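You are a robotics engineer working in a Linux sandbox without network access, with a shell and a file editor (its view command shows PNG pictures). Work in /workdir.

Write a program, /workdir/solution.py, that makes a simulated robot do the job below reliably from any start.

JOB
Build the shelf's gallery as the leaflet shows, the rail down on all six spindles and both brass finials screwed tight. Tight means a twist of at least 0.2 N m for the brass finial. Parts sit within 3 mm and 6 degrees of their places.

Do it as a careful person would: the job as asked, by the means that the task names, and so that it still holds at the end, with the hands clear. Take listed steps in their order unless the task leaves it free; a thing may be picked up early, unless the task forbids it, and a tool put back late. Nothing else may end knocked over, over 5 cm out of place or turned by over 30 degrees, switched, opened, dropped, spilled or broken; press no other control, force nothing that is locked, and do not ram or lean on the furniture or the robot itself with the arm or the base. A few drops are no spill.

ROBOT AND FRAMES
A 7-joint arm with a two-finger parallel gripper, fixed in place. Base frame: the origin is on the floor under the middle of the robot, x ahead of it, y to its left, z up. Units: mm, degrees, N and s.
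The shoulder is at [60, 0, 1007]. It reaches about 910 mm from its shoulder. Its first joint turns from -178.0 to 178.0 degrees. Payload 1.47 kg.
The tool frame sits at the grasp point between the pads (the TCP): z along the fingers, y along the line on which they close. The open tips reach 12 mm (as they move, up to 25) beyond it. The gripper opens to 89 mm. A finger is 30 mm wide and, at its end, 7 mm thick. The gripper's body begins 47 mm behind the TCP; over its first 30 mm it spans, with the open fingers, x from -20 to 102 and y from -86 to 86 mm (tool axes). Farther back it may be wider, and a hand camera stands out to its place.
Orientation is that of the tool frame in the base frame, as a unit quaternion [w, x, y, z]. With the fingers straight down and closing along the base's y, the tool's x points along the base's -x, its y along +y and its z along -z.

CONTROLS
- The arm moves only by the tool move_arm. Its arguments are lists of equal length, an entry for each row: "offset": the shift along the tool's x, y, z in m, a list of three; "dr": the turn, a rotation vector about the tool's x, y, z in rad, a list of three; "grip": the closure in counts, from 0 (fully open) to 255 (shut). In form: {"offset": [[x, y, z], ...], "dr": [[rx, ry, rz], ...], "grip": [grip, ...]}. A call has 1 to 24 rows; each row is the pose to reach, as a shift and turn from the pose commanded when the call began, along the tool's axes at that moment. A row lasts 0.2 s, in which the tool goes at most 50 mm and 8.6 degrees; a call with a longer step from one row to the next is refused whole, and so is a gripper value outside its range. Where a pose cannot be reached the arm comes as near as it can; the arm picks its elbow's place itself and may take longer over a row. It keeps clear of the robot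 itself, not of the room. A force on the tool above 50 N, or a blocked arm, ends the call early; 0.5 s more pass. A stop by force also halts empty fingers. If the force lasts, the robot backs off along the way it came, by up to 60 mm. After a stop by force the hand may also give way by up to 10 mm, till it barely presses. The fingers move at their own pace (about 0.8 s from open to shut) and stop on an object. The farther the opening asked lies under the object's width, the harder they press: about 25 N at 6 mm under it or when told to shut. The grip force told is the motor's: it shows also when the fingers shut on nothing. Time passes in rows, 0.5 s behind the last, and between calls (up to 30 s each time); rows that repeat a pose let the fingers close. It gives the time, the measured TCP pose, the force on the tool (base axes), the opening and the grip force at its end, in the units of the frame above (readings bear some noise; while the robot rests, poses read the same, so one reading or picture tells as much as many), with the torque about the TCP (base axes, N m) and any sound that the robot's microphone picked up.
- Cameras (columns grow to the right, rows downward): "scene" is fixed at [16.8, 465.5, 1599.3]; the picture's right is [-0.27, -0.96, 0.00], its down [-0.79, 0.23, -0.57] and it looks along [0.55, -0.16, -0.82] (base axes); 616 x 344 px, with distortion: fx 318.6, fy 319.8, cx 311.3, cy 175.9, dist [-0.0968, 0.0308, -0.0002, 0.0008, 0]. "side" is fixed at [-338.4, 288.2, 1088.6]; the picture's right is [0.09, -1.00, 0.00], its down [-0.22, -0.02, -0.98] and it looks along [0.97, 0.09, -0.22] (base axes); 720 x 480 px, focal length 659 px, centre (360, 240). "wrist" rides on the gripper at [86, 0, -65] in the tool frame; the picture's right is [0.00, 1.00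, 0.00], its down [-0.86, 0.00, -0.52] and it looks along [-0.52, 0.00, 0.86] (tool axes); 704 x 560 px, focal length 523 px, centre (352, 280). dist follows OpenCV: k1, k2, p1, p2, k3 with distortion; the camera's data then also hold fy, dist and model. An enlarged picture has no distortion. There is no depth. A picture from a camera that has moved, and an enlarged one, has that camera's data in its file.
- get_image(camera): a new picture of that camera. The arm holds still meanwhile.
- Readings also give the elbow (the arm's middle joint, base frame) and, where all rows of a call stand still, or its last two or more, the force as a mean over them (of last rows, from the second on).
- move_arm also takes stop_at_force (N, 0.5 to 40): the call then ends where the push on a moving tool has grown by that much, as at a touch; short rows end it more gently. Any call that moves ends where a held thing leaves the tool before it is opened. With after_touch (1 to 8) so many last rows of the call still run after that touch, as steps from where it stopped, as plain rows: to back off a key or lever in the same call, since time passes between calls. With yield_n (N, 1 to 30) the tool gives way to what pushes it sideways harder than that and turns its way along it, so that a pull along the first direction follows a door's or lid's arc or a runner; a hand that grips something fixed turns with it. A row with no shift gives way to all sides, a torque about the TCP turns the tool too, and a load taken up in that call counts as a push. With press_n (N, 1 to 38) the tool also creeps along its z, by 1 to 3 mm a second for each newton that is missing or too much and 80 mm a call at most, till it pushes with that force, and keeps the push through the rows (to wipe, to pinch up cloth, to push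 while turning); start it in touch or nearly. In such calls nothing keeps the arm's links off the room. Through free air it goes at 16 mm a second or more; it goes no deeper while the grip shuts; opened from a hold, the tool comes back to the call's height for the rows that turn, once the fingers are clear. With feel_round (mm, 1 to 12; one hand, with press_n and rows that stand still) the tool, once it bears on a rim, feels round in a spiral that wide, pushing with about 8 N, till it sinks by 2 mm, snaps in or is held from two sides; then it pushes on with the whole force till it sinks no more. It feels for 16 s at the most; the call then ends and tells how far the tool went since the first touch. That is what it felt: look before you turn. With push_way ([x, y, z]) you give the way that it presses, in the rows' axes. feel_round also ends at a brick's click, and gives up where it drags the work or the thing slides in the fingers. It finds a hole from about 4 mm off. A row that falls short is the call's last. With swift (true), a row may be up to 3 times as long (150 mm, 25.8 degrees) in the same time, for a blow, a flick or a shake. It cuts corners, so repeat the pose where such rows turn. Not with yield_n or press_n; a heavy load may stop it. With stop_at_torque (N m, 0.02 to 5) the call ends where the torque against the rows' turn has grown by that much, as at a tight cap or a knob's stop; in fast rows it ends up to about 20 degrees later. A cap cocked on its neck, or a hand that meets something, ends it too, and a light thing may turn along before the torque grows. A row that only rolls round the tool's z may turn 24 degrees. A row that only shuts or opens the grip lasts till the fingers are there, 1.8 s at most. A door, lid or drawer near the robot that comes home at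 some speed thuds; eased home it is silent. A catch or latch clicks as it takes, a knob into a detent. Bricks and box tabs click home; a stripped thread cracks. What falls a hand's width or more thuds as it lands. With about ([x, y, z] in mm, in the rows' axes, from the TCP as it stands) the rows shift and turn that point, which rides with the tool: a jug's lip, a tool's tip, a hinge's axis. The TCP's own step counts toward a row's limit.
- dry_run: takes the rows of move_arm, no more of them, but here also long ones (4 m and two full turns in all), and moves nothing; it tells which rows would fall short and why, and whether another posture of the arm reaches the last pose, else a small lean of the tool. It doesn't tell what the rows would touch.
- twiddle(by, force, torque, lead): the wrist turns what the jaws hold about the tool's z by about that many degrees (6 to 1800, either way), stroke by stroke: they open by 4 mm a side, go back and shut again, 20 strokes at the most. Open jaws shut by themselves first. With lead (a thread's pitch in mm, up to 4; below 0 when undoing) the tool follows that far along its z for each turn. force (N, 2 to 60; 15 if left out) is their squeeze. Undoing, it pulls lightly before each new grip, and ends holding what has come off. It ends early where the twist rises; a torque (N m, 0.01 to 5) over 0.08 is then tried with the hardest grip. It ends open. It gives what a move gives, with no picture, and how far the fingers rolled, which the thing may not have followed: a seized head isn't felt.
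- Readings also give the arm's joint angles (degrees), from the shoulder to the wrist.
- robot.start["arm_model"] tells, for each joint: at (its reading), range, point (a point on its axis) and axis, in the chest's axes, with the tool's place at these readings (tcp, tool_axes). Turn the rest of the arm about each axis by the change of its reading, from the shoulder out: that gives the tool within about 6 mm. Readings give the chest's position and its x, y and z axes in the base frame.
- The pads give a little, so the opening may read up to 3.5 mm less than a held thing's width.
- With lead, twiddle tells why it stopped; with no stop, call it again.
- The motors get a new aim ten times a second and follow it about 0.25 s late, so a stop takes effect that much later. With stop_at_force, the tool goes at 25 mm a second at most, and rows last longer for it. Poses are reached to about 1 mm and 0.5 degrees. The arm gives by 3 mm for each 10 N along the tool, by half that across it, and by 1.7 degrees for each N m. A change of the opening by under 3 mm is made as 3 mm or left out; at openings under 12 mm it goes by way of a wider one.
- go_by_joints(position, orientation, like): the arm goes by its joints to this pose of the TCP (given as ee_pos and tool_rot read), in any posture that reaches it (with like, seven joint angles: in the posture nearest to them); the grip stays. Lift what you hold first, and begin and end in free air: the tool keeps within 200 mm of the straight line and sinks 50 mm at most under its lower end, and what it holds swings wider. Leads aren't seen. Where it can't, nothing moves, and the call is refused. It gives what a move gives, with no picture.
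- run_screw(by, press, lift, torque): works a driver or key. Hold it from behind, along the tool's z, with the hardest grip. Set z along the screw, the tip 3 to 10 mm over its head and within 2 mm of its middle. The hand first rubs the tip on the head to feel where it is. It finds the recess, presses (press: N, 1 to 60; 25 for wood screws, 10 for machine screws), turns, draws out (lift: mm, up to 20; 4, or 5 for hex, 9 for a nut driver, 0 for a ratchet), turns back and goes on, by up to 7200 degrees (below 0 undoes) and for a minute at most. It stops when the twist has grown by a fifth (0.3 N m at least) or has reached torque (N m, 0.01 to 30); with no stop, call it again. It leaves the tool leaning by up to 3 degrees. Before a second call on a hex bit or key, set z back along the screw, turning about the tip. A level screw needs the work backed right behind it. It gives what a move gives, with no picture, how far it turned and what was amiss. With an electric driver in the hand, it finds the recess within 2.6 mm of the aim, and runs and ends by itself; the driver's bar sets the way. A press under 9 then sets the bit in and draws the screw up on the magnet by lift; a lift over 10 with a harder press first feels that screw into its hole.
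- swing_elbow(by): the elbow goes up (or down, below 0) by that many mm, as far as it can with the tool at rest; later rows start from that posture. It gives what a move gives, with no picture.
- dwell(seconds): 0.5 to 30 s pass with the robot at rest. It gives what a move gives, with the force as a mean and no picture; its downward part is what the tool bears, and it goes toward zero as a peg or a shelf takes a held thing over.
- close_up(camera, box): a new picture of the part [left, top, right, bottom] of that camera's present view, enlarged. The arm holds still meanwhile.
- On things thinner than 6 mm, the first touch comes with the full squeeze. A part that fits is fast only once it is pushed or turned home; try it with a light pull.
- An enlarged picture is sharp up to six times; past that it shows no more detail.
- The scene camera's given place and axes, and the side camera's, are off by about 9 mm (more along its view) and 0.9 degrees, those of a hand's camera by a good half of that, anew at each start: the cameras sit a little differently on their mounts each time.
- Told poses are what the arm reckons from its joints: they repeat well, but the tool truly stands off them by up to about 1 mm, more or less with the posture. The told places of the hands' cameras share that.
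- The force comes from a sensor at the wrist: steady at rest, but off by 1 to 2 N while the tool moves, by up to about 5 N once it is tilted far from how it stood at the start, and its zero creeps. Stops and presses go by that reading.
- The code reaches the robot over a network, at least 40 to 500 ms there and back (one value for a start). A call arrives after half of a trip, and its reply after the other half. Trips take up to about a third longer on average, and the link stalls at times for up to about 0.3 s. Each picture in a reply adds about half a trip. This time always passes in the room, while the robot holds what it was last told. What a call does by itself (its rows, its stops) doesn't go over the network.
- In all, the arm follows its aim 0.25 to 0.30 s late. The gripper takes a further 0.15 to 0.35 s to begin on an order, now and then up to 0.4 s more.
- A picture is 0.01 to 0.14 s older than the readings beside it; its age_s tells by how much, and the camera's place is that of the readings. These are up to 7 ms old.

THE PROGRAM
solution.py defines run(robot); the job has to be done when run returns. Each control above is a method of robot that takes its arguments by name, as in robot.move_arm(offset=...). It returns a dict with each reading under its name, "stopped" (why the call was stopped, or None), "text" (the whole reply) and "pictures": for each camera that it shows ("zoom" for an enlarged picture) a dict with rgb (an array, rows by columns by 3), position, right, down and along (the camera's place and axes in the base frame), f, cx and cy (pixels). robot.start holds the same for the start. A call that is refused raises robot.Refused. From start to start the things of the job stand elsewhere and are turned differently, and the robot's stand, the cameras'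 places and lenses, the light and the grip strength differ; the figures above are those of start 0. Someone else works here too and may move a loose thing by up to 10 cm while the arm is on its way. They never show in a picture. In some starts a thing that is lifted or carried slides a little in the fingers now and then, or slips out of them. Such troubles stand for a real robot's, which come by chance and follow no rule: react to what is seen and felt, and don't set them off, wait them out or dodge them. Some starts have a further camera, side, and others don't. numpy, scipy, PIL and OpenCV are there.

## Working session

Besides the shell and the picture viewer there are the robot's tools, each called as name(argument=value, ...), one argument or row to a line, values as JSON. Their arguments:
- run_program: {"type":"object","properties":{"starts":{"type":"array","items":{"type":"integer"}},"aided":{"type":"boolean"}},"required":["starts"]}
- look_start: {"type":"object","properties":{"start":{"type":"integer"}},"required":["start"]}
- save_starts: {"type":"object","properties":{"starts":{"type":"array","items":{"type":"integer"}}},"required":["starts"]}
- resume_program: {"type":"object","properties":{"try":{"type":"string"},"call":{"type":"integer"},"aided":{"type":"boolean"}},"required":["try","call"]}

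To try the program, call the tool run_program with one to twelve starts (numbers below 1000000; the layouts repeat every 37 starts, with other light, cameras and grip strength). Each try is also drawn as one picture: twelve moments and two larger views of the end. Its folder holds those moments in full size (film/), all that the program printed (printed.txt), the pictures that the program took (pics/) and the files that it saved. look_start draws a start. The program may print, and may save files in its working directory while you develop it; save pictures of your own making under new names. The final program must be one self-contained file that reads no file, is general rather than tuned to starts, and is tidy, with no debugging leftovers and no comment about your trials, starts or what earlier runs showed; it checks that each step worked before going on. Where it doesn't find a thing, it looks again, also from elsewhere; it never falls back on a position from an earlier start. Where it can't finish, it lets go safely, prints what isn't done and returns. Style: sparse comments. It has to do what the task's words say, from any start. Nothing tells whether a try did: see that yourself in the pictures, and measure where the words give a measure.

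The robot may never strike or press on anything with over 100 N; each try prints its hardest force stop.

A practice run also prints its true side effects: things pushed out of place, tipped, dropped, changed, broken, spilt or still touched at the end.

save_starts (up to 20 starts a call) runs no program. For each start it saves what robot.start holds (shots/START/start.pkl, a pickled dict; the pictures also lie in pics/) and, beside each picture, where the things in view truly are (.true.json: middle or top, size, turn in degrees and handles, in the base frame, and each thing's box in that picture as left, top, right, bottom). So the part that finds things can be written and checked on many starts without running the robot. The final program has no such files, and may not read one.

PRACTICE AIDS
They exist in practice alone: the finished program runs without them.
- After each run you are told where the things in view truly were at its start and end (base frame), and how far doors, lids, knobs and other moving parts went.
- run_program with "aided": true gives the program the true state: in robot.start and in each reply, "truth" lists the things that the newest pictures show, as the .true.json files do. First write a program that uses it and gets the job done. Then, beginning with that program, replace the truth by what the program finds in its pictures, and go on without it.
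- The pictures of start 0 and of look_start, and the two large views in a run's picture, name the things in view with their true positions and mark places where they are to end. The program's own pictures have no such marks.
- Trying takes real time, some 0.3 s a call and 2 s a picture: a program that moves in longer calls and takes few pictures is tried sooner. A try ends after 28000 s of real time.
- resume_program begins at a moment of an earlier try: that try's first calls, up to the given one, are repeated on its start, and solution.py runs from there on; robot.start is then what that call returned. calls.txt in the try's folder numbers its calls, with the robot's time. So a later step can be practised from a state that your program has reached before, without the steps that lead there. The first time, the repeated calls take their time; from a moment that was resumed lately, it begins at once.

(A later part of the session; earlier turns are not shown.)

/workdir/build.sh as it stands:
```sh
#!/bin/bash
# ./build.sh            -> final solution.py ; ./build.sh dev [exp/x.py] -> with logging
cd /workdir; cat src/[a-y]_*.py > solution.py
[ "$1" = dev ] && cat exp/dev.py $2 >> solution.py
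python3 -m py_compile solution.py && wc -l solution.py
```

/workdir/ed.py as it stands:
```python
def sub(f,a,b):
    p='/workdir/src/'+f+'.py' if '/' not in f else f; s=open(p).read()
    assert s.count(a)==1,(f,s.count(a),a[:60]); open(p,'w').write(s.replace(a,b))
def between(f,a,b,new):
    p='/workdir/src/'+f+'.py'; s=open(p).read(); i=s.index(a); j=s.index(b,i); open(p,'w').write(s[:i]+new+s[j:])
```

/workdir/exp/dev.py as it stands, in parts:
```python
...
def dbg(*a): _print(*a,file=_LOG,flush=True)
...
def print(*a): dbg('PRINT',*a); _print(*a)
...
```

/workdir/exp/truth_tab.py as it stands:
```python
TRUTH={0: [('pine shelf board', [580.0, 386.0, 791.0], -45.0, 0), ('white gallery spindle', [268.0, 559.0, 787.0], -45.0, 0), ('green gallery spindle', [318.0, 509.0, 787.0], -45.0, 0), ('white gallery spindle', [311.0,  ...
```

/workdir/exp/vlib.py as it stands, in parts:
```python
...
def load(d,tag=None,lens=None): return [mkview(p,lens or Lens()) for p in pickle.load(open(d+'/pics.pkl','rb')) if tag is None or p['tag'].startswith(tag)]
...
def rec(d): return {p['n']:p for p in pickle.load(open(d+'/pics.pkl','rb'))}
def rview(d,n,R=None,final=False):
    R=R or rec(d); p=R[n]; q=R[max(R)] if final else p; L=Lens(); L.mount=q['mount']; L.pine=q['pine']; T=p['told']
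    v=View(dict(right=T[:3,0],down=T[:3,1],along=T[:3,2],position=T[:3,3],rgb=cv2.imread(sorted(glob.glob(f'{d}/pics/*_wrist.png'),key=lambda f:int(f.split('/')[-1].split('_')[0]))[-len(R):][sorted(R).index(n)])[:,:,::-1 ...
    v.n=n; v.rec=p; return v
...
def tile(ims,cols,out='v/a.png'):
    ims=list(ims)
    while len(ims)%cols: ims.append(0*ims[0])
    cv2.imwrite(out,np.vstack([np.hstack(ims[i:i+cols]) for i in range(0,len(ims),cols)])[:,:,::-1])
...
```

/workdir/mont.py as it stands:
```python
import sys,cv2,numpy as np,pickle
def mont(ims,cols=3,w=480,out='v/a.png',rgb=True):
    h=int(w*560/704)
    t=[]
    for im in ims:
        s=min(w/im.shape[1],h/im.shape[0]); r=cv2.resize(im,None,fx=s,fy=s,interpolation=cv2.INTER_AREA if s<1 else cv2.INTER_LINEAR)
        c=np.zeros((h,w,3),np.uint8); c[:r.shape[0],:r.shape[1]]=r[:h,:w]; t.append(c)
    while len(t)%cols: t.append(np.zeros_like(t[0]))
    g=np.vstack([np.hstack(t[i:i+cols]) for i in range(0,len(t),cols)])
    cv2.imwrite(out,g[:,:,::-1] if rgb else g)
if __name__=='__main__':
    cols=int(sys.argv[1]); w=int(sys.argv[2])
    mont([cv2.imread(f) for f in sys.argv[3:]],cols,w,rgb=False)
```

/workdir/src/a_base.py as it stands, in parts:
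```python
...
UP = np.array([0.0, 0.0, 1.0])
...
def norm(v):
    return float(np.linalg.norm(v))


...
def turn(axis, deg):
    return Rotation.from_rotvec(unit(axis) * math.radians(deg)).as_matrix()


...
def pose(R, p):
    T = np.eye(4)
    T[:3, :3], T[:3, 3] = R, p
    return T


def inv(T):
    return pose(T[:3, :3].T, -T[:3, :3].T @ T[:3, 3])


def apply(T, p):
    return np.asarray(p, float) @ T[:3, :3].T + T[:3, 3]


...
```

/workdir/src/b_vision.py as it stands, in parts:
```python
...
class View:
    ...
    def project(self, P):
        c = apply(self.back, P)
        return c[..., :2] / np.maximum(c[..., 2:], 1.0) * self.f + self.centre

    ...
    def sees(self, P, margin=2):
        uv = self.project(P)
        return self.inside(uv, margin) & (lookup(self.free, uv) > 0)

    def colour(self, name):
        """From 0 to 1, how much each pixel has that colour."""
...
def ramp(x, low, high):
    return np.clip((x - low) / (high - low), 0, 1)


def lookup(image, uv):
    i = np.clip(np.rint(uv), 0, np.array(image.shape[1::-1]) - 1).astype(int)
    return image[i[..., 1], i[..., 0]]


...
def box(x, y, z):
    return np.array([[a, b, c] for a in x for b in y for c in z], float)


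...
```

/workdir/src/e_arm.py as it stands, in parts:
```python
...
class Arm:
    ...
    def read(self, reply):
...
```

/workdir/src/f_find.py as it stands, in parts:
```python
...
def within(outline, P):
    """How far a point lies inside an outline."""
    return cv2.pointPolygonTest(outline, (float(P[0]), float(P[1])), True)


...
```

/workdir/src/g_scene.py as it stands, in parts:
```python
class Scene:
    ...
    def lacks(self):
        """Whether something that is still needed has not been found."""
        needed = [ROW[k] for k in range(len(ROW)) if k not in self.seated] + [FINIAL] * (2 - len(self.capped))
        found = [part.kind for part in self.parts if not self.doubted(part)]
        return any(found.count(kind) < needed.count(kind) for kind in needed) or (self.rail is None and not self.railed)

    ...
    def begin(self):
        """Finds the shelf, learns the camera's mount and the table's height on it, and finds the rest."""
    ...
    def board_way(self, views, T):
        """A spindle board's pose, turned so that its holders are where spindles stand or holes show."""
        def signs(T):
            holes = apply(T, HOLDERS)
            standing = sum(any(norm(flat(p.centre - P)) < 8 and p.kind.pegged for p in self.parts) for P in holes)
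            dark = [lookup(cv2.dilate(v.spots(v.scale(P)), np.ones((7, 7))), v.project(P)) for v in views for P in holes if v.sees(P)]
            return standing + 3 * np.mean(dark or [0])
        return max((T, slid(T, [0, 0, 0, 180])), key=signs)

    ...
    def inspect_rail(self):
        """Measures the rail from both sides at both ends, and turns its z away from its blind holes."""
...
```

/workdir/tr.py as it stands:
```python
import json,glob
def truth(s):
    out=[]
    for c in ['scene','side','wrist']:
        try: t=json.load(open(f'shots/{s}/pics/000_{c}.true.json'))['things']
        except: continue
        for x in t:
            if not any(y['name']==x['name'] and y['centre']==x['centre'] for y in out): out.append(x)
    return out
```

View /workdir/v/a.png

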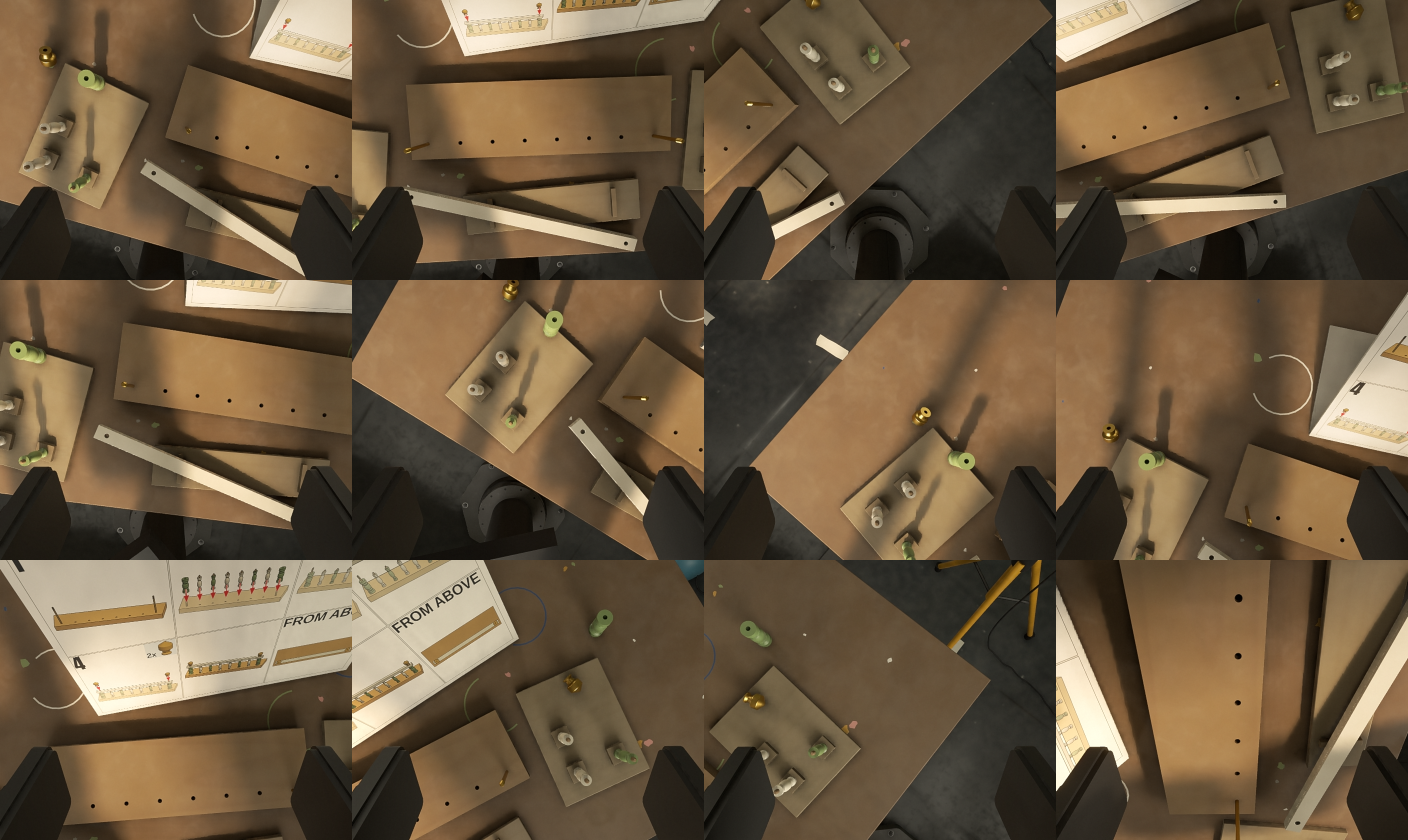

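```bash
cd /workdir && sed -n 1,104p src/b_vision.py; sed -n 140,184p src/b_vision.py;  sed -n 228,290p src/b_vision.py
```

```text
CAMERA = pose(frame([-0.517, 0, 0.856], [-0.856, 0, -0.517]), [86, 0, -64.3])


class Lens:
    """What is learnt about the wrist camera: the error of its mount and how pine looks to it."""

    def __init__(self):
        self.mount = np.eye(4)
        self.pine = np.log([167, 142, 110]).astype(np.float32)


class View:
    """A wrist picture with its camera."""

    def __init__(self, picture, lens, opening, load=None):
        u, _, v = np.linalg.svd(np.column_stack([picture['right'], picture['down'], picture['along']]))
        self.told = pose(u @ v, picture['position'])
        self.tool = self.told @ inv(CAMERA)
        self.f = float(picture['f'])
        self.centre = np.array([picture['cx'], picture['cy']]) - 0.5
        self.rgb = np.asarray(picture['rgb'])
        self.size = np.array(self.rgb.shape[1::-1])
        self.opening = opening
        self.hand = finger_pieces(opening) + ([] if load is None else [load])
        self.logs = np.log(cv2.GaussianBlur(self.rgb.astype(np.float32), (0, 0), 0.8) + 12)
        self.adopt(lens)

    def adopt(self, lens):
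        self.pose = self.told @ lens.mount
        self.back = inv(self.pose)
        self.eye = self.pose[:3, 3]
        self.pine = lens.pine
        self.maps = {}
        hand = silhouette(self, self.tool, self.hand)
        self.free = 1 - cv2.dilate(hand, np.ones((2 * int(0.005 * self.f) + 1,) * 2, np.uint8))

    def project(self, P):
        c = apply(self.back, P)
        return c[..., :2] / np.maximum(c[..., 2:], 1.0) * self.f + self.centre

    def scale(self, P):
        """Pixels per millimetre at P."""
        return self.f / max(apply(self.back, P)[2], 1.0)

    def on_level(self, uv, z):
        uv = np.asarray(uv, float)
        ray = np.concatenate([(uv - self.centre) / self.f, np.ones(uv.shape[:-1] + (1,))], -1) @ self.pose[:3, :3].T
        return self.eye + ray * ((z - self.eye[2]) / np.minimum(ray[..., 2:], -1e-3))

    def inside(self, uv, margin=0):
        return np.all((uv >= margin) & (uv <= self.size - 1 - margin), -1)

    def sees(self, P, margin=2):
        uv = self.project(P)
        return self.inside(uv, margin) & (lookup(self.free, uv) > 0)

    def colour(self, name):
        """From 0 to 1, how much each pixel has that colour."""
        if not self.maps:
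            red, light, blue = cv2.split(self.logs - self.pine)
            red, blue = red - light, blue - light
            green = np.minimum(ramp(-red - 0.8 * blue, 0.1, 0.24), ramp(-red, 0.1, 0.18)) * ramp(light, -1.3, -1)
            brass = ramp(0.7 * red - blue, 0.15, 0.33)
            gleam = ramp(light, 0.15, 0.3) * ramp(red - blue, -0.4, -0.25)
            brass = np.maximum(brass, gleam * cv2.morphologyEx(brass, cv2.MORPH_CLOSE, np.ones((21, 21), np.uint8)))
            white = ramp(blue - red + 0.25 * light, 0.15, 0.3) * ramp(light, -0.7, -0.3) * (1 - np.maximum(green, brass))
            grey = ramp(-cv2.blur(red + 0.3 * blue, (3, 3)), -0.03, 0.06)
            plain = ramp(light, -1.2, -0.9) * (1 - np.maximum(np.maximum(white, green), brass))
            self.maps = {'green': green, 'brass': brass, 'white': white, 'grey': grey * plain, 'brown': (1 - grey) * plain}
        return self.maps[name]

    def spots(self, scale):
        """How much darker each pixel is than what lies round it, for spots as small as a hole."""
        kernel = cv2.getStructuringElement(cv2.MORPH_RECT, (int(11 * scale) | 1,) * 2)
        return cv2.morphologyEx(self.logs.mean(2), cv2.MORPH_BLACKHAT, kernel)


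def ramp(x, low, high):
    return np.clip((x - low) / (high - low), 0, 1)


def lookup(image, uv):
    i = np.clip(np.rint(uv), 0, np.array(image.shape[1::-1]) - 1).astype(int)
    return image[i[..., 1], i[..., 0]]


def sample(image, uv):
    uv = np.asarray(uv, np.float32)
    return cv2.remap(image, uv[..., 0], uv[..., 1], cv2.INTER_LINEAR, borderMode=cv2.BORDER_REPLICATE)


def paint(shape, outlines):
    mask = np.zeros(shape, np.uint8)
    for uv in outlines:
        cv2.fillConvexPoly(mask, cv2.convexHull(np.clip(uv * 16, -2e5, 2e5).astype(np.int32)), 1, cv2.LINE_8, 4)
    return mask


def silhouette(view, T, pieces):
    return paint(view.rgb.shape[:2], [view.project(apply(T, p)) for p in pieces])


        length = np.linalg.norm(piece[j] - piece[i], axis=1) + 1e-9
        total = np.concatenate([[0], np.cumsum(length)])
        s = np.arange(step / 2, total[-1], step)
        k = np.searchsorted(total, s) - 1
        t = ((s - total[k]) / length[k])[:, None]
        points.append(piece[i[k]] * (1 - t) + piece[j[k]] * t)
        normals.append(unit(uv[j] - uv[i])[k][:, ::-1] * [1, -1])
    points, normals = np.vstack(points), np.vstack(normals)
    uv = view.project(apply(T, points))
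    keep = view.inside(uv, 4)
    if len(pieces) > 1:
        mask = paint(view.rgb.shape[:2], shapes)
        keep &= (lookup(mask, uv + 1.8 * normals) == 0) & (lookup(mask, uv + 3.5 * normals) == 0)
    return points[keep], normals[keep]


# Weights on log R, G, B that rise from the surroundings into a thing of that colour.
TINTS = {'green': (-3.0, 3.6, -0.6), 'brass': (0.6, 0.6, -1.2), 'white': (-1.2, 0.0, 1.7), 'dark': (-0.6, -0.3, 0.0),
         'grey': (-3.0, 4.5, -1.2), 'pine': (0.3, 1.2, -1.2)}


def find_edges(view, uv, normals, tint, reach):
    """For each point, the offset along its normal to the best edge, and that edge's strength; with no tint any edge counts."""
    t = np.arange(-math.ceil(reach) - 3, math.ceil(reach) + 4, 1.0)
    line = uv[:, None] + t[None, :, None] * normals[:, None]
    side = normals[:, None, ::-1] * [1.0, -1.0]
    logs = sum(sample(view.logs, line + k * side) for k in (-1, 0, 1)) / 3
    drop = (logs[:, :-4] + 2 * logs[:, 1:-3] - 2 * logs[:, 3:-1] - logs[:, 4:]) / 3
    signed = drop @ TINTS[tint] if tint else 0.4 * np.linalg.norm(drop, axis=2)
    strength = np.maximum(signed, 0) + 0.15 * np.linalg.norm(drop, axis=2) * (signed > -0.02)
    strength[:, 1:-1] *= (strength[:, 1:-1] >= strength[:, :-2]) & (strength[:, 1:-1] >= strength[:, 2:])
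    t, strength = t[3:-3], strength[:, 1:-1]
    best = np.argmax(np.sqrt(strength) * np.exp(-0.25 * (t / reach) ** 2), 1)
    # The lens blurs in linear light, so that is where the edge is halfway.
    offset, span = t[best], np.arange(-3, 3.1, 0.5)
    for _ in range(2):
        line = uv[:, None] + (offset[:, None] + span)[..., None] * normals[:, None]
        light = sum(sample(view.rgb, line + k * side).astype(float) ** 2.2 for k in (-1, 0, 1))
        inner, outer = light[:, :2].mean(1), light[:, -2:].mean(1)
        way = (inner - outer) / (inner + outer + 1) ** 2
        share = np.einsum('ijk,ik->ij', light - outer[:, None], way) / (np.sum((inner - outer) * way, 1)[:, None] + 1e-12)
        offset = offset + np.clip(np.clip(share[:, 1:-1], -0.1, 1.1).sum(1) * 0.5 - 2.75, -1, 1)
    return offset, strength[np.arange(len(uv)), best]


def slid(T, x):
    """A flat thing's pose, shifted by x[:3] mm and turned by x[3] degrees about the vertical."""
    return T @ pose(turn(UP, x[3]), x[:3])


class Plan:
    """The pictures laid out on a level grid, for finding flat shapes."""
    CELL = 2.5

    def __init__(self, views, level):
        feet = np.array([v.on_level(v.centre, level) for v in views])
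        self.middle = (feet.min(0) + feet.max(0)) / 2
        self.n = int((np.linalg.norm(feet - self.middle, axis=1).max() + 330) / self.CELL)
        span = np.arange(-self.n, self.n + 1) * self.CELL
        self.grid = np.stack(np.meshgrid(span, span, [0]), -1)[:, :, 0] + flat(self.middle)
        self.views = views

    def layer(self, image_of, level):
        """The mean of what the pictures show at that level; 0 where none sees it."""
        total, count = np.zeros((2,) + self.grid.shape[:2], np.float32)
        for view in self.views:
            uv = view.project(self.grid + level * UP)
            seen = sample(view.free, uv) * view.inside(uv, 2)
            total += seen * sample(image_of(view), uv)
            count += seen
        return total / np.maximum(count, 1)

    def cover(self, T, piece):
        return paint(self.grid.shape[:2], [(apply(T, piece) - self.middle)[:, :2] / self.CELL + self.n])

    def match(self, terms, level, headings):
        """The best pose for a pattern and its score; each term is a layer, a weight and a rectangle (x, x, y, y)."""
        size, pad = 2 * self.n + 1, 100
        best = (None, -math.inf)
        for deg in headings:
            M = cv2.getRotationMatrix2D((self.n, self.n), float(deg), 1) + [[0, 0, pad], [0, 0, pad]]
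            sums, score = {}, 0
            for layer, weight, rectangle in terms:
                if id(layer) not in sums:
                    sums[id(layer)] = cv2.integral(cv2.warpAffine(layer, M, (size + 2 * pad,) * 2), sdepth=cv2.CV_32F)
                x0, x1, y0, y1 = (int(math.floor(v / self.CELL + 1)) + pad for v in rectangle)
                S = sums[id(layer)]
                strip = S[y1:y1 + size] - S[y0:y0 + size]
                score = score + (strip[:, x1:x1 + size] - strip[:, x0:x0 + size]) * (weight / (x1 - x0) / (y1 - y0))
            _, top, _, (i, j) = cv2.minMaxLoc(score)
            if top > best[1]:
                R = turn(UP, deg)
                best = (pose(R, flat(self.middle) + R @ [i - self.n, j - self.n, 0] * self.CELL + level * UP), top)
        return best


def surround(layer, weight, x, y, width):
    """Pattern terms for the four strips round a rectangle."""
    return [(layer, weight / 4, r) for r in ((-x - width, -x, -y, y), (x, x + width, -y, y),
                                             (-x, x, -y - width, -y), (-x, x, y, y + width))]
```

```bash
cd /workdir && cat > /tmp/a.py <<'E'
exec(open('exp/vlib.py').read())
def classes(v):
    c=lambda k:v.colour(k)[...,None]
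    return np.clip(c('green')*[0,255,0]+c('brass')*[255,200,0]+c('white')*[255,255,255]+c('grey')*[60,90,200]+c('brown')*[110,50,20],0,255).astype(np.uint8)
d='runs/029_start42'; R=rec(d); ns=sorted(R)
tile([cv2.resize(classes(rview(d,n,R,True)),None,fx=.5,fy=.5) for n in [ns[i] for i in (0,1,2,3,6,8,9,10)]],4)
E
python3 /tmp/a.py; grep -l "work light" runs/*/log.txt | head -3; python3 - <<'E'
import glob,json
for f in sorted(glob.glob('/workdir/shots/*/pics/*scene.true.json'))[:60]:
    t=json.load(open(f)); t=t if isinstance(t,list) else t.get('things',t)
    n=[x['name'] for x in t if not any(k in x['name'] for k in ('spindle','post','rail','finial','shelf','baluster'))]
    if n: print(f.split('/')[3],n)
E
ls shots | wc -l
```

```text
40
```

View /workdir/v/a.png

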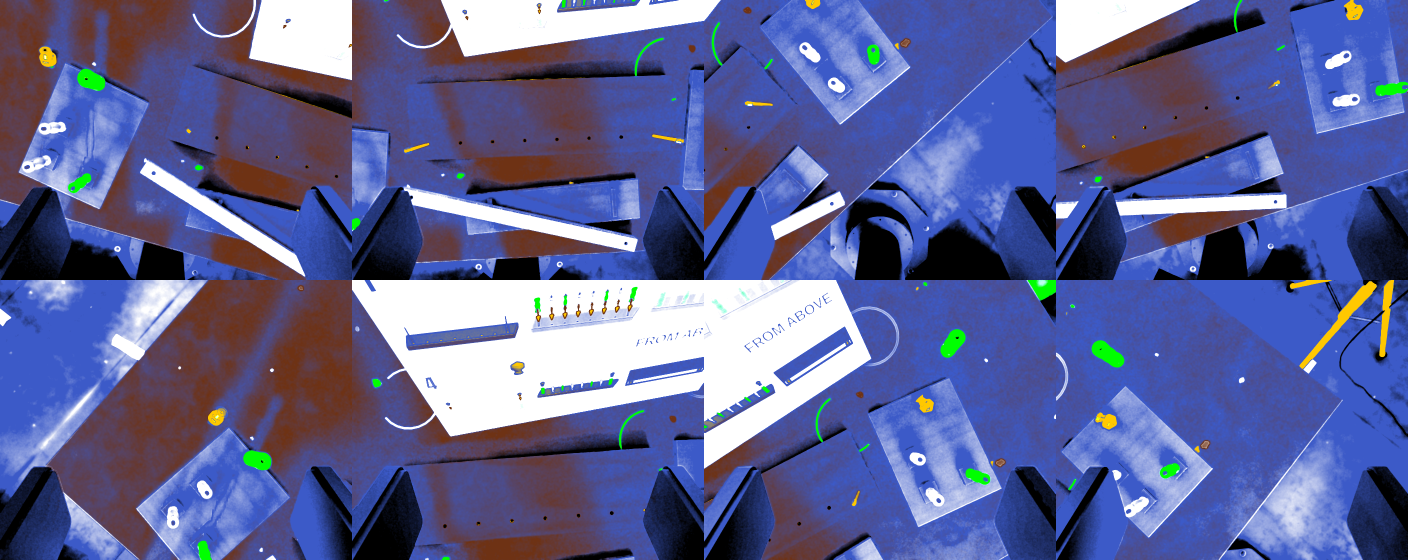

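```bash
cd /workdir && cat > exp/col.py <<'E'
exec(open('exp/vlib.py').read())
out={}
for d in sorted(glob.glob('runs/02[459]_*')):
    R=rec(d); ns=sorted(R); k=[i for i,n in enumerate(ns) if R[n]['top'] is not None][0]
    p=R[ns[k]]; ns=ns[k-14:k-5]; V=[rview(d,n,R,True) for n in ns]
    tr={}
    for n in sorted(R)[:k+1]:
        for t in R[n]['truth'] or []: tr.setdefault((t['name'],round(t['centre'][0]/20),round(t['centre'][1]/20)),t)
    out[d]=dict(ns=ns,truth=list(tr.values()),p={a:b for a,b in p.items() if a!='truth'})
    S=p['shelf']; feats=lambda P:np.vstack([(lambda l:np.column_stack([l[:,0]-l[:,1],l[:,2]-l[:,1],l[:,1]]))(lookup(v.logs-v.pine,v.project(P))[v.sees(P,10)]) for v in V])
    G=box(range(-300,1100,12),range(-400,1000,12),[740]); w=np.array([within(p['top'],g) for g in G])
    far=np.ones(len(G),bool); B=[]
    for t in tr.values():
        T=pose(turn(UP,t['yaw']),t['centre'][:2]+[740]); loc=apply(inv(T),G); h=np.array(t['size'][:2])/2
        far&=~np.all(np.abs(loc[:,:2])<h+(150 if 'leaflet' in t['name'] else 40),1)
        if t['name'] in('spindle board','baluster board'): B.append(apply(T,box(range(-60,61,10),range(50,91,10),[9])))
    q=lambda f:np.percentile(f,[5,50,95]).round(2)
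    t=feats(G[far&(w>20)]); b=feats(np.vstack(B)); fl=feats(G[(w<-30)&(np.linalg.norm(G[:,:2],axis=1)<330)])
    sides=np.linalg.norm(np.diff(p['top'],axis=0),axis=1)[:2].round()
    print(d[5:].replace('_start','/'),sides,'table r',q(t[:,0]),'b',q(t[:,1]),'board r',q(b[:,0])[1],'b',q(b[:,1])[1],'floor r-b',q(fl[:,0]-fl[:,1]))
pickle.dump(out,open('exp/col.pkl','wb'))
E
python3 exp/col.py | sed 's/  */ /g'
```

```text
024/0 [1198. 511.] table r [-0.02 -0. 0.03] b [0.01 0.04 0.07] board r -0.05 b 0.04 floor r-b [-0.35 -0.28 -0.17]
024/16 [1199. 619.] table r [-0.03 -0.01 0.02] b [0.03 0.06 0.1 ] board r -0.07 b 0.08 floor r-b [-0.45 -0.37 -0.21]
024/5 [1196. 591.] table r [-0.02 -0.01 0. ] b [0.03 0.05 0.07] board r -0.07 b 0.05 floor r-b [-0.4 -0.34 -0.2 ]
024/9 [1200. 695.] table r [-0.02 0.01 0.03] b [0.03 0.05 0.08] board r -0.05 b 0.05 floor r-b [-0.42 -0.34 -0.17]
025/1 [1199. 548.] table r [-0.03 -0.01 0.01] b [0.04 0.07 0.1 ] board r -0.07 b 0.06 floor r-b [-0.43 -0.31 -0.19]
025/12 [1199. 635.] table r [-0.03 0. 0.02] b [0.05 0.08 0.12] board r -0.07 b 0.07 floor r-b [-0.48 -0.39 -0.19]
025/16 [1199. 620.] table r [-0.03 -0.01 0.02] b [0.04 0.07 0.11] board r -0.07 b 0.08 floor r-b [-0.46 -0.38 -0.21]
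025/23 [1196. 558.] table r [-0.03 -0.01 0.01] b [0.03 0.05 0.07] board r -0.07 b 0.04 floor r-b [-0.43 -0.37 -0.16]
025/24 [1199. 528.] table r [-0.04 -0. 0.04] b [0.04 0.07 0.12] board r -0.07 b 0.08 floor r-b [-0.45 -0.34 -0.2 ]
025/29 [1199. 599.] table r [-0.04 -0.01 0.02] b [0.04 0.06 0.11] board r -0.07 b 0.07 floor r-b [-0.47 -0.37 -0.21]
025/30 [1197. 638.] table r [-0.04 -0.01 0.01] b [0.04 0.06 0.08] board r -0.07 b 0.05 floor r-b [-0.43 -0.38 -0.21]
025/7 [1193. 640.] table r [-0.03 -0.02 -0. ] b [0.04 0.07 0.09] board r -0.08 b 0.06 floor r-b [-0.42 -0.36 -0.26]
029/39 [1195. 596.] table r [-0.03 -0.01 0.01] b [0.03 0.06 0.08] board r -0.07 b 0.05 floor r-b [-0.4 -0.36 -0.22]
029/40 [1195. 686.] table r [-0.03 -0.01 0.01] b [0.01 0.04 0.07] board r -0.06 b 0.04 floor r-b [-0.43 -0.36 -0.23]
029/41 [1193. 603.] table r [-0.03 -0.01 0. ] b [0.03 0.05 0.08] board r -0.07 b 0.05 floor r-b [-0.41 -0.33 -0.2 ]
029/42 [717. 566.] table r [-0.08 -0.01 0.02] b [0.02 0.05 0.18] board r -0.12 b 0.09 floor r-b [-0.54 -0.46 -0.22]
029/43 [1195. 626.] table r [-0.02 -0.01 0. ] b [0.02 0.04 0.07] board r -0.06 b 0.04 floor r-b [-0.43 -0.34 -0.21]
029/45 [1197. 571.] table r [-0.03 -0. 0.02] b [0.03 0.05 0.08] board r -0.07 b 0.06 floor r-b [-0.4 -0.32 -0.22]
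029/46 [1195. 679.] table r [-0.05 -0.03 0. ] b [0.06 0.09 0.12] board r -0.09 b 0.09 floor r-b [-0.48 -0.4 -0.24]
029/47 [1201. 643.] table r [-0.04 -0.02 0. ] b [0.04 0.09 0.12] board r -0.06 b 0.08 floor r-b [-0.49 -0.43 -0.23]
029/48 [1184. 575.] table r [-0.04 -0.02 0.01] b [0.03 0.06 0.1 ] board r -0.08 b 0.08 floor r-b [-0.42 -0.38 -0.23]
029/50 [1199. 556.] table r [-0.03 -0.01 0.02] b [0.03 0.06 0.08] board r -0.08 b 0.06 floor r-b [-0.42 -0.37 -0.21]
029/51 [1200. 573.] table r [-0.03 0. 0.02] b [0.03 0.06 0.08] board r -0.06 b 0.06 floor r-b [-0.42 -0.38 -0.23]
029/52 [1200. 623.] table r [-0.03 0.01 0.03] b [0.03 0.06 0.09] board r -0.05 b 0.05 floor r-b [-0.44 -0.36 -0.2 ]
```

save_starts(
  starts=[100,101,102,103,104,105,106,107,108,109,110,111,112,113,114,115,116,117,118,119],
)

```text
shots/100: start.pkl, pics/000_scene.true.json, pics/000_wrist.true.json, pics/000_side.true.json
shots/101: start.pkl, pics/000_scene.true.json, pics/000_wrist.true.json, pics/000_side.true.json
shots/102: start.pkl, pics/000_scene.true.json, pics/000_wrist.true.json, pics/000_side.true.json
shots/103: start.pkl, pics/000_scene.true.json, pics/000_wrist.true.json, pics/000_side.true.json
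shots/104: start.pkl, pics/000_scene.true.json, pics/000_wrist.true.json, pics/000_side.true.json
shots/105: start.pkl, pics/000_scene.true.json, pics/000_wrist.true.json, pics/000_side.true.json
shots/106: start.pkl, pics/000_scene.true.json, pics/000_wrist.true.json, pics/000_side.true.json
shots/107: start.pkl, pics/000_scene.true.json, pics/000_wrist.true.json, pics/000_side.true.json
shots/108: start.pkl, pics/000_scene.true.json, pics/000_wrist.true.json, pics/000_side.true.json
shots/109: start.pkl, pics/000_scene.true.json, pics/000_wrist.true.json, pics/000_side.true.json
shots/110: start.pkl, pics/000_scene.true.json, pics/000_wrist.true.json, pics/000_side.true.json
shots/111: start.pkl, pics/000_scene.true.json, pics/000_wrist.true.json, pics/000_side.true.json
shots/112: start.pkl, pics/000_scene.true.json, pics/000_wrist.true.json, pics/000_side.true.json
shots/113: start.pkl, pics/000_scene.true.json, pics/000_wrist.true.json, pics/000_side.true.json
shots/114: start.pkl, pics/000_scene.true.json, pics/000_wrist.true.json, pics/000_side.true.json
shots/115: start.pkl, pics/000_scene.true.json, pics/000_wrist.true.json, pics/000_side.true.json
shots/116: start.pkl, pics/000_scene.true.json, pics/000_wrist.true.json, pics/000_side.true.json
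shots/117: start.pkl, pics/000_scene.true.json, pics/000_wrist.true.json, pics/000_side.true.json
shots/118: start.pkl, pics/000_scene.true.json, pics/000_wrist.true.json, pics/000_side.true.json
shots/119: start.pkl, pics/000_scene.true.json, pics/000_wrist.true.json, pics/000_side.true.json
```

save_starts(
  starts=[120,121,122,123,124,125,126,127,128,129,130,131,132,133,134,135,136,137,138,139],
)

```text
shots/120: start.pkl, pics/000_scene.true.json, pics/000_wrist.true.json, pics/000_side.true.json
shots/121: start.pkl, pics/000_scene.true.json, pics/000_wrist.true.json, pics/000_side.true.json
shots/122: start.pkl, pics/000_scene.true.json, pics/000_wrist.true.json, pics/000_side.true.json
shots/123: start.pkl, pics/000_scene.true.json, pics/000_wrist.true.json, pics/000_side.true.json
shots/124: start.pkl, pics/000_scene.true.json, pics/000_wrist.true.json, pics/000_side.true.json
shots/125: start.pkl, pics/000_scene.true.json, pics/000_wrist.true.json, pics/000_side.true.json
shots/126: start.pkl, pics/000_scene.true.json, pics/000_wrist.true.json, pics/000_side.true.json
shots/127: start.pkl, pics/000_scene.true.json, pics/000_wrist.true.json, pics/000_side.true.json
shots/128: start.pkl, pics/000_scene.true.json, pics/000_wrist.true.json, pics/000_side.true.json
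shots/129: start.pkl, pics/000_scene.true.json, pics/000_wrist.true.json, pics/000_side.true.json
shots/130: start.pkl, pics/000_scene.true.json, pics/000_wrist.true.json, pics/000_side.true.json
shots/131: start.pkl, pics/000_scene.true.json, pics/000_wrist.true.json, pics/000_side.true.json
shots/132: start.pkl, pics/000_scene.true.json, pics/000_wrist.true.json, pics/000_side.true.json
shots/133: start.pkl, pics/000_scene.true.json, pics/000_wrist.true.json, pics/000_side.true.json
shots/134: start.pkl, pics/000_scene.true.json, pics/000_wrist.true.json, pics/000_side.true.json
shots/135: start.pkl, pics/000_scene.true.json, pics/000_wrist.true.json, pics/000_side.true.json
shots/136: start.pkl, pics/000_scene.true.json, pics/000_wrist.true.json, pics/000_side.true.json
shots/137: start.pkl, pics/000_scene.true.json, pics/000_wrist.true.json, pics/000_side.true.json
shots/138: start.pkl, pics/000_scene.true.json, pics/000_wrist.true.json, pics/000_side.true.json
shots/139: start.pkl, pics/000_scene.true.json, pics/000_wrist.true.json, pics/000_side.true.json
```

save_starts(
  starts=[140,141,142,143,144,145,146,147,148,149,150,151,152,153,154,155,156,157,158,42],
)

```text
shots/140: start.pkl, pics/000_scene.true.json, pics/000_wrist.true.json, pics/000_side.true.json
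shots/141: start.pkl, pics/000_scene.true.json, pics/000_wrist.true.json, pics/000_side.true.json
shots/142: start.pkl, pics/000_scene.true.json, pics/000_wrist.true.json, pics/000_side.true.json
shots/143: start.pkl, pics/000_scene.true.json, pics/000_wrist.true.json, pics/000_side.true.json
shots/144: start.pkl, pics/000_scene.true.json, pics/000_wrist.true.json, pics/000_side.true.json
shots/145: start.pkl, pics/000_scene.true.json, pics/000_wrist.true.json, pics/000_side.true.json
shots/146: start.pkl, pics/000_scene.true.json, pics/000_wrist.true.json, pics/000_side.true.json
shots/147: start.pkl, pics/000_scene.true.json, pics/000_wrist.true.json, pics/000_side.true.json
shots/148: start.pkl, pics/000_scene.true.json, pics/000_wrist.true.json, pics/000_side.true.json
shots/149: start.pkl, pics/000_scene.true.json, pics/000_wrist.true.json, pics/000_side.true.json
shots/150: start.pkl, pics/000_scene.true.json, pics/000_wrist.true.json, pics/000_side.true.json
shots/151: start.pkl, pics/000_scene.true.json, pics/000_wrist.true.json, pics/000_side.true.json
shots/152: start.pkl, pics/000_scene.true.json, pics/000_wrist.true.json, pics/000_side.true.json
shots/153: start.pkl, pics/000_scene.true.json, pics/000_wrist.true.json, pics/000_side.true.json
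shots/154: start.pkl, pics/000_scene.true.json, pics/000_wrist.true.json, pics/000_side.true.json
shots/155: start.pkl, pics/000_scene.true.json, pics/000_wrist.true.json, pics/000_side.true.json
shots/156: start.pkl, pics/000_scene.true.json, pics/000_wrist.true.json, pics/000_side.true.json
shots/157: start.pkl, pics/000_scene.true.json, pics/000_wrist.true.json, pics/000_side.true.json
shots/158: start.pkl, pics/000_scene.true.json, pics/000_wrist.true.json, pics/000_side.true.json
shots/42: start.pkl, pics/000_scene.true.json, pics/000_wrist.true.json, pics/000_side.true.json
```

```bash
cd /workdir && cat > /tmp/a.py <<'E'
exec(open('exp/vlib.py').read())
ims=[]
for s in list(range(100,159))+[42]:
    im=pickle.load(open(f'shots/{s}/start.pkl','rb'))['pictures']['scene']['rgb']; h,w=im.shape[:2]
    im=cv2.resize(np.ascontiguousarray(im[int(h*.12):int(h*.88),int(w*.15):int(w*.85)]),(230,130),interpolation=cv2.INTER_AREA); cv2.putText(im,str(s),(3,14),0,.5,(0,255,255),1); ims.append(im)
tile(ims,6)
E
python3 /tmp/a.py
```

```text
(no output)
```

View /workdir/v/a.png

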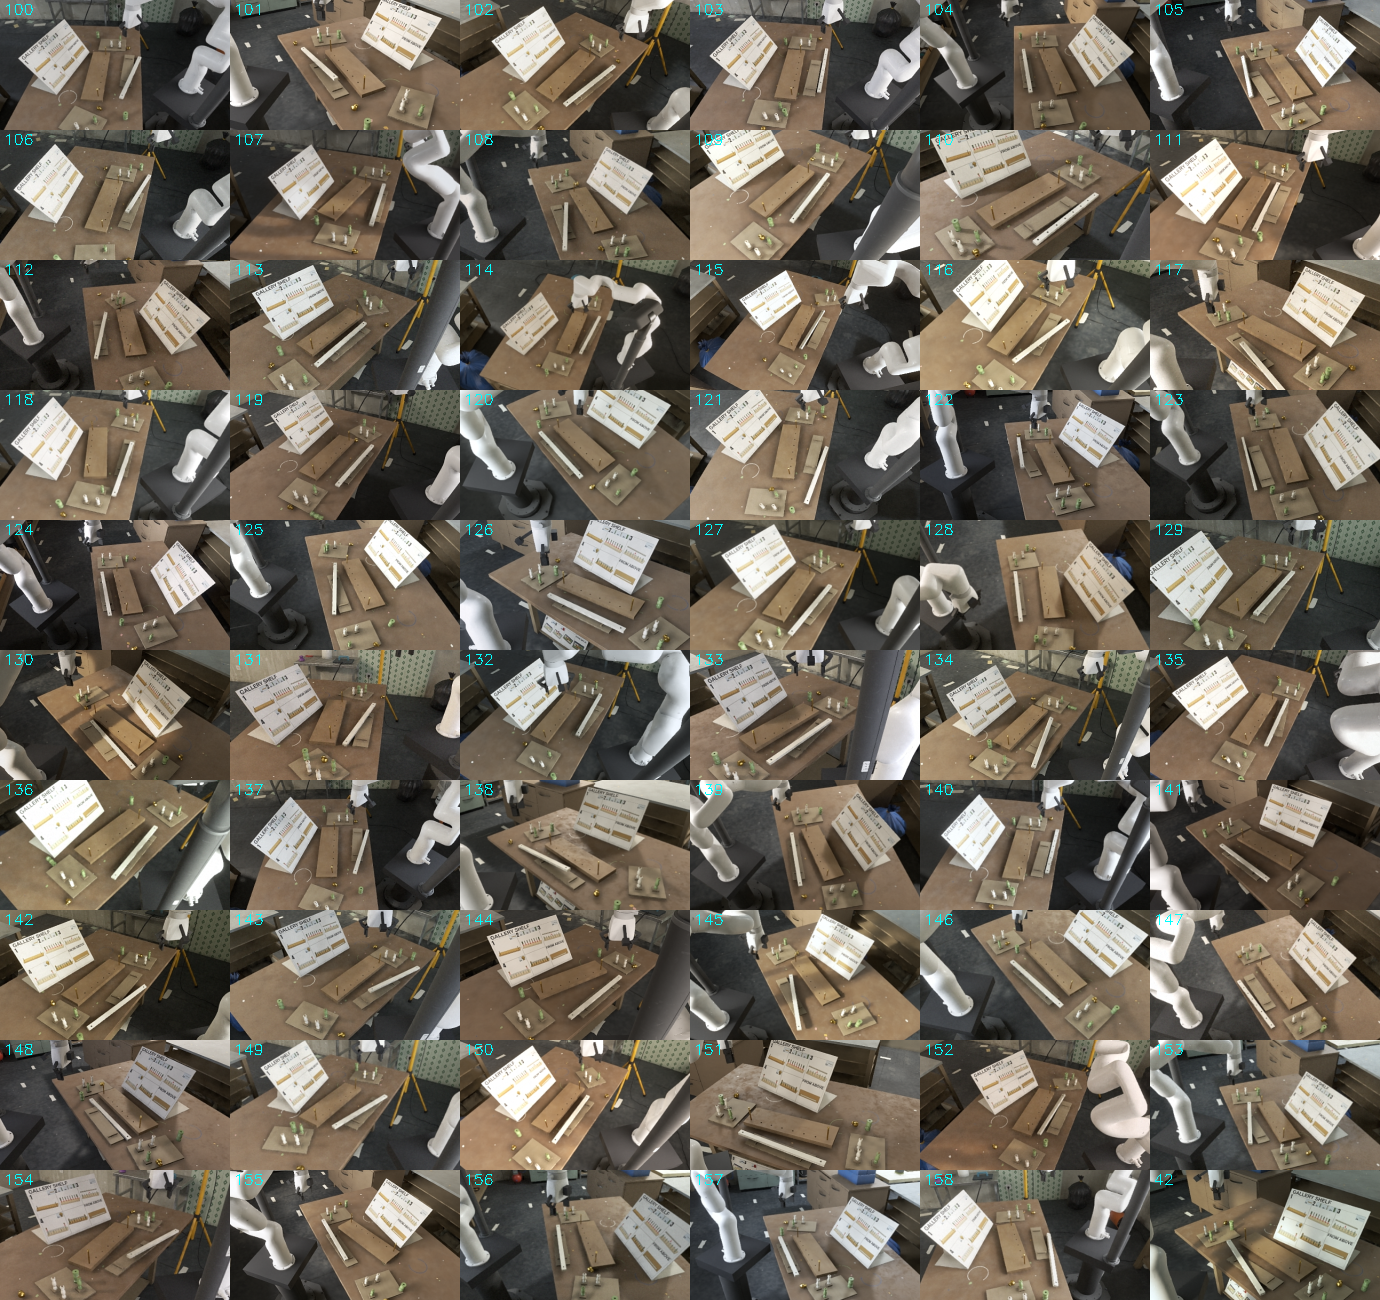

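```bash
cd /workdir && python3 - <<'E'
from ed import *
sub('b_vision',"grey = ramp(-cv2.blur(red + 0.3 * blue, (3, 3)), -0.03, 0.06)","grey = ramp(-cv2.blur(red + 0.55 * blue, (3, 3)), -0.04, 0.05)")
E
cat > exp/x.py <<'E'
def main(job):
    try: job.scene.begin(); dbg('LACKS',job.scene.lacks()); job.scene.inspect_rail()
    except Trouble as e: dbg('PRINT',e)
E
./build.sh dev exp/x.py
```

```text
2180 solution.py
```

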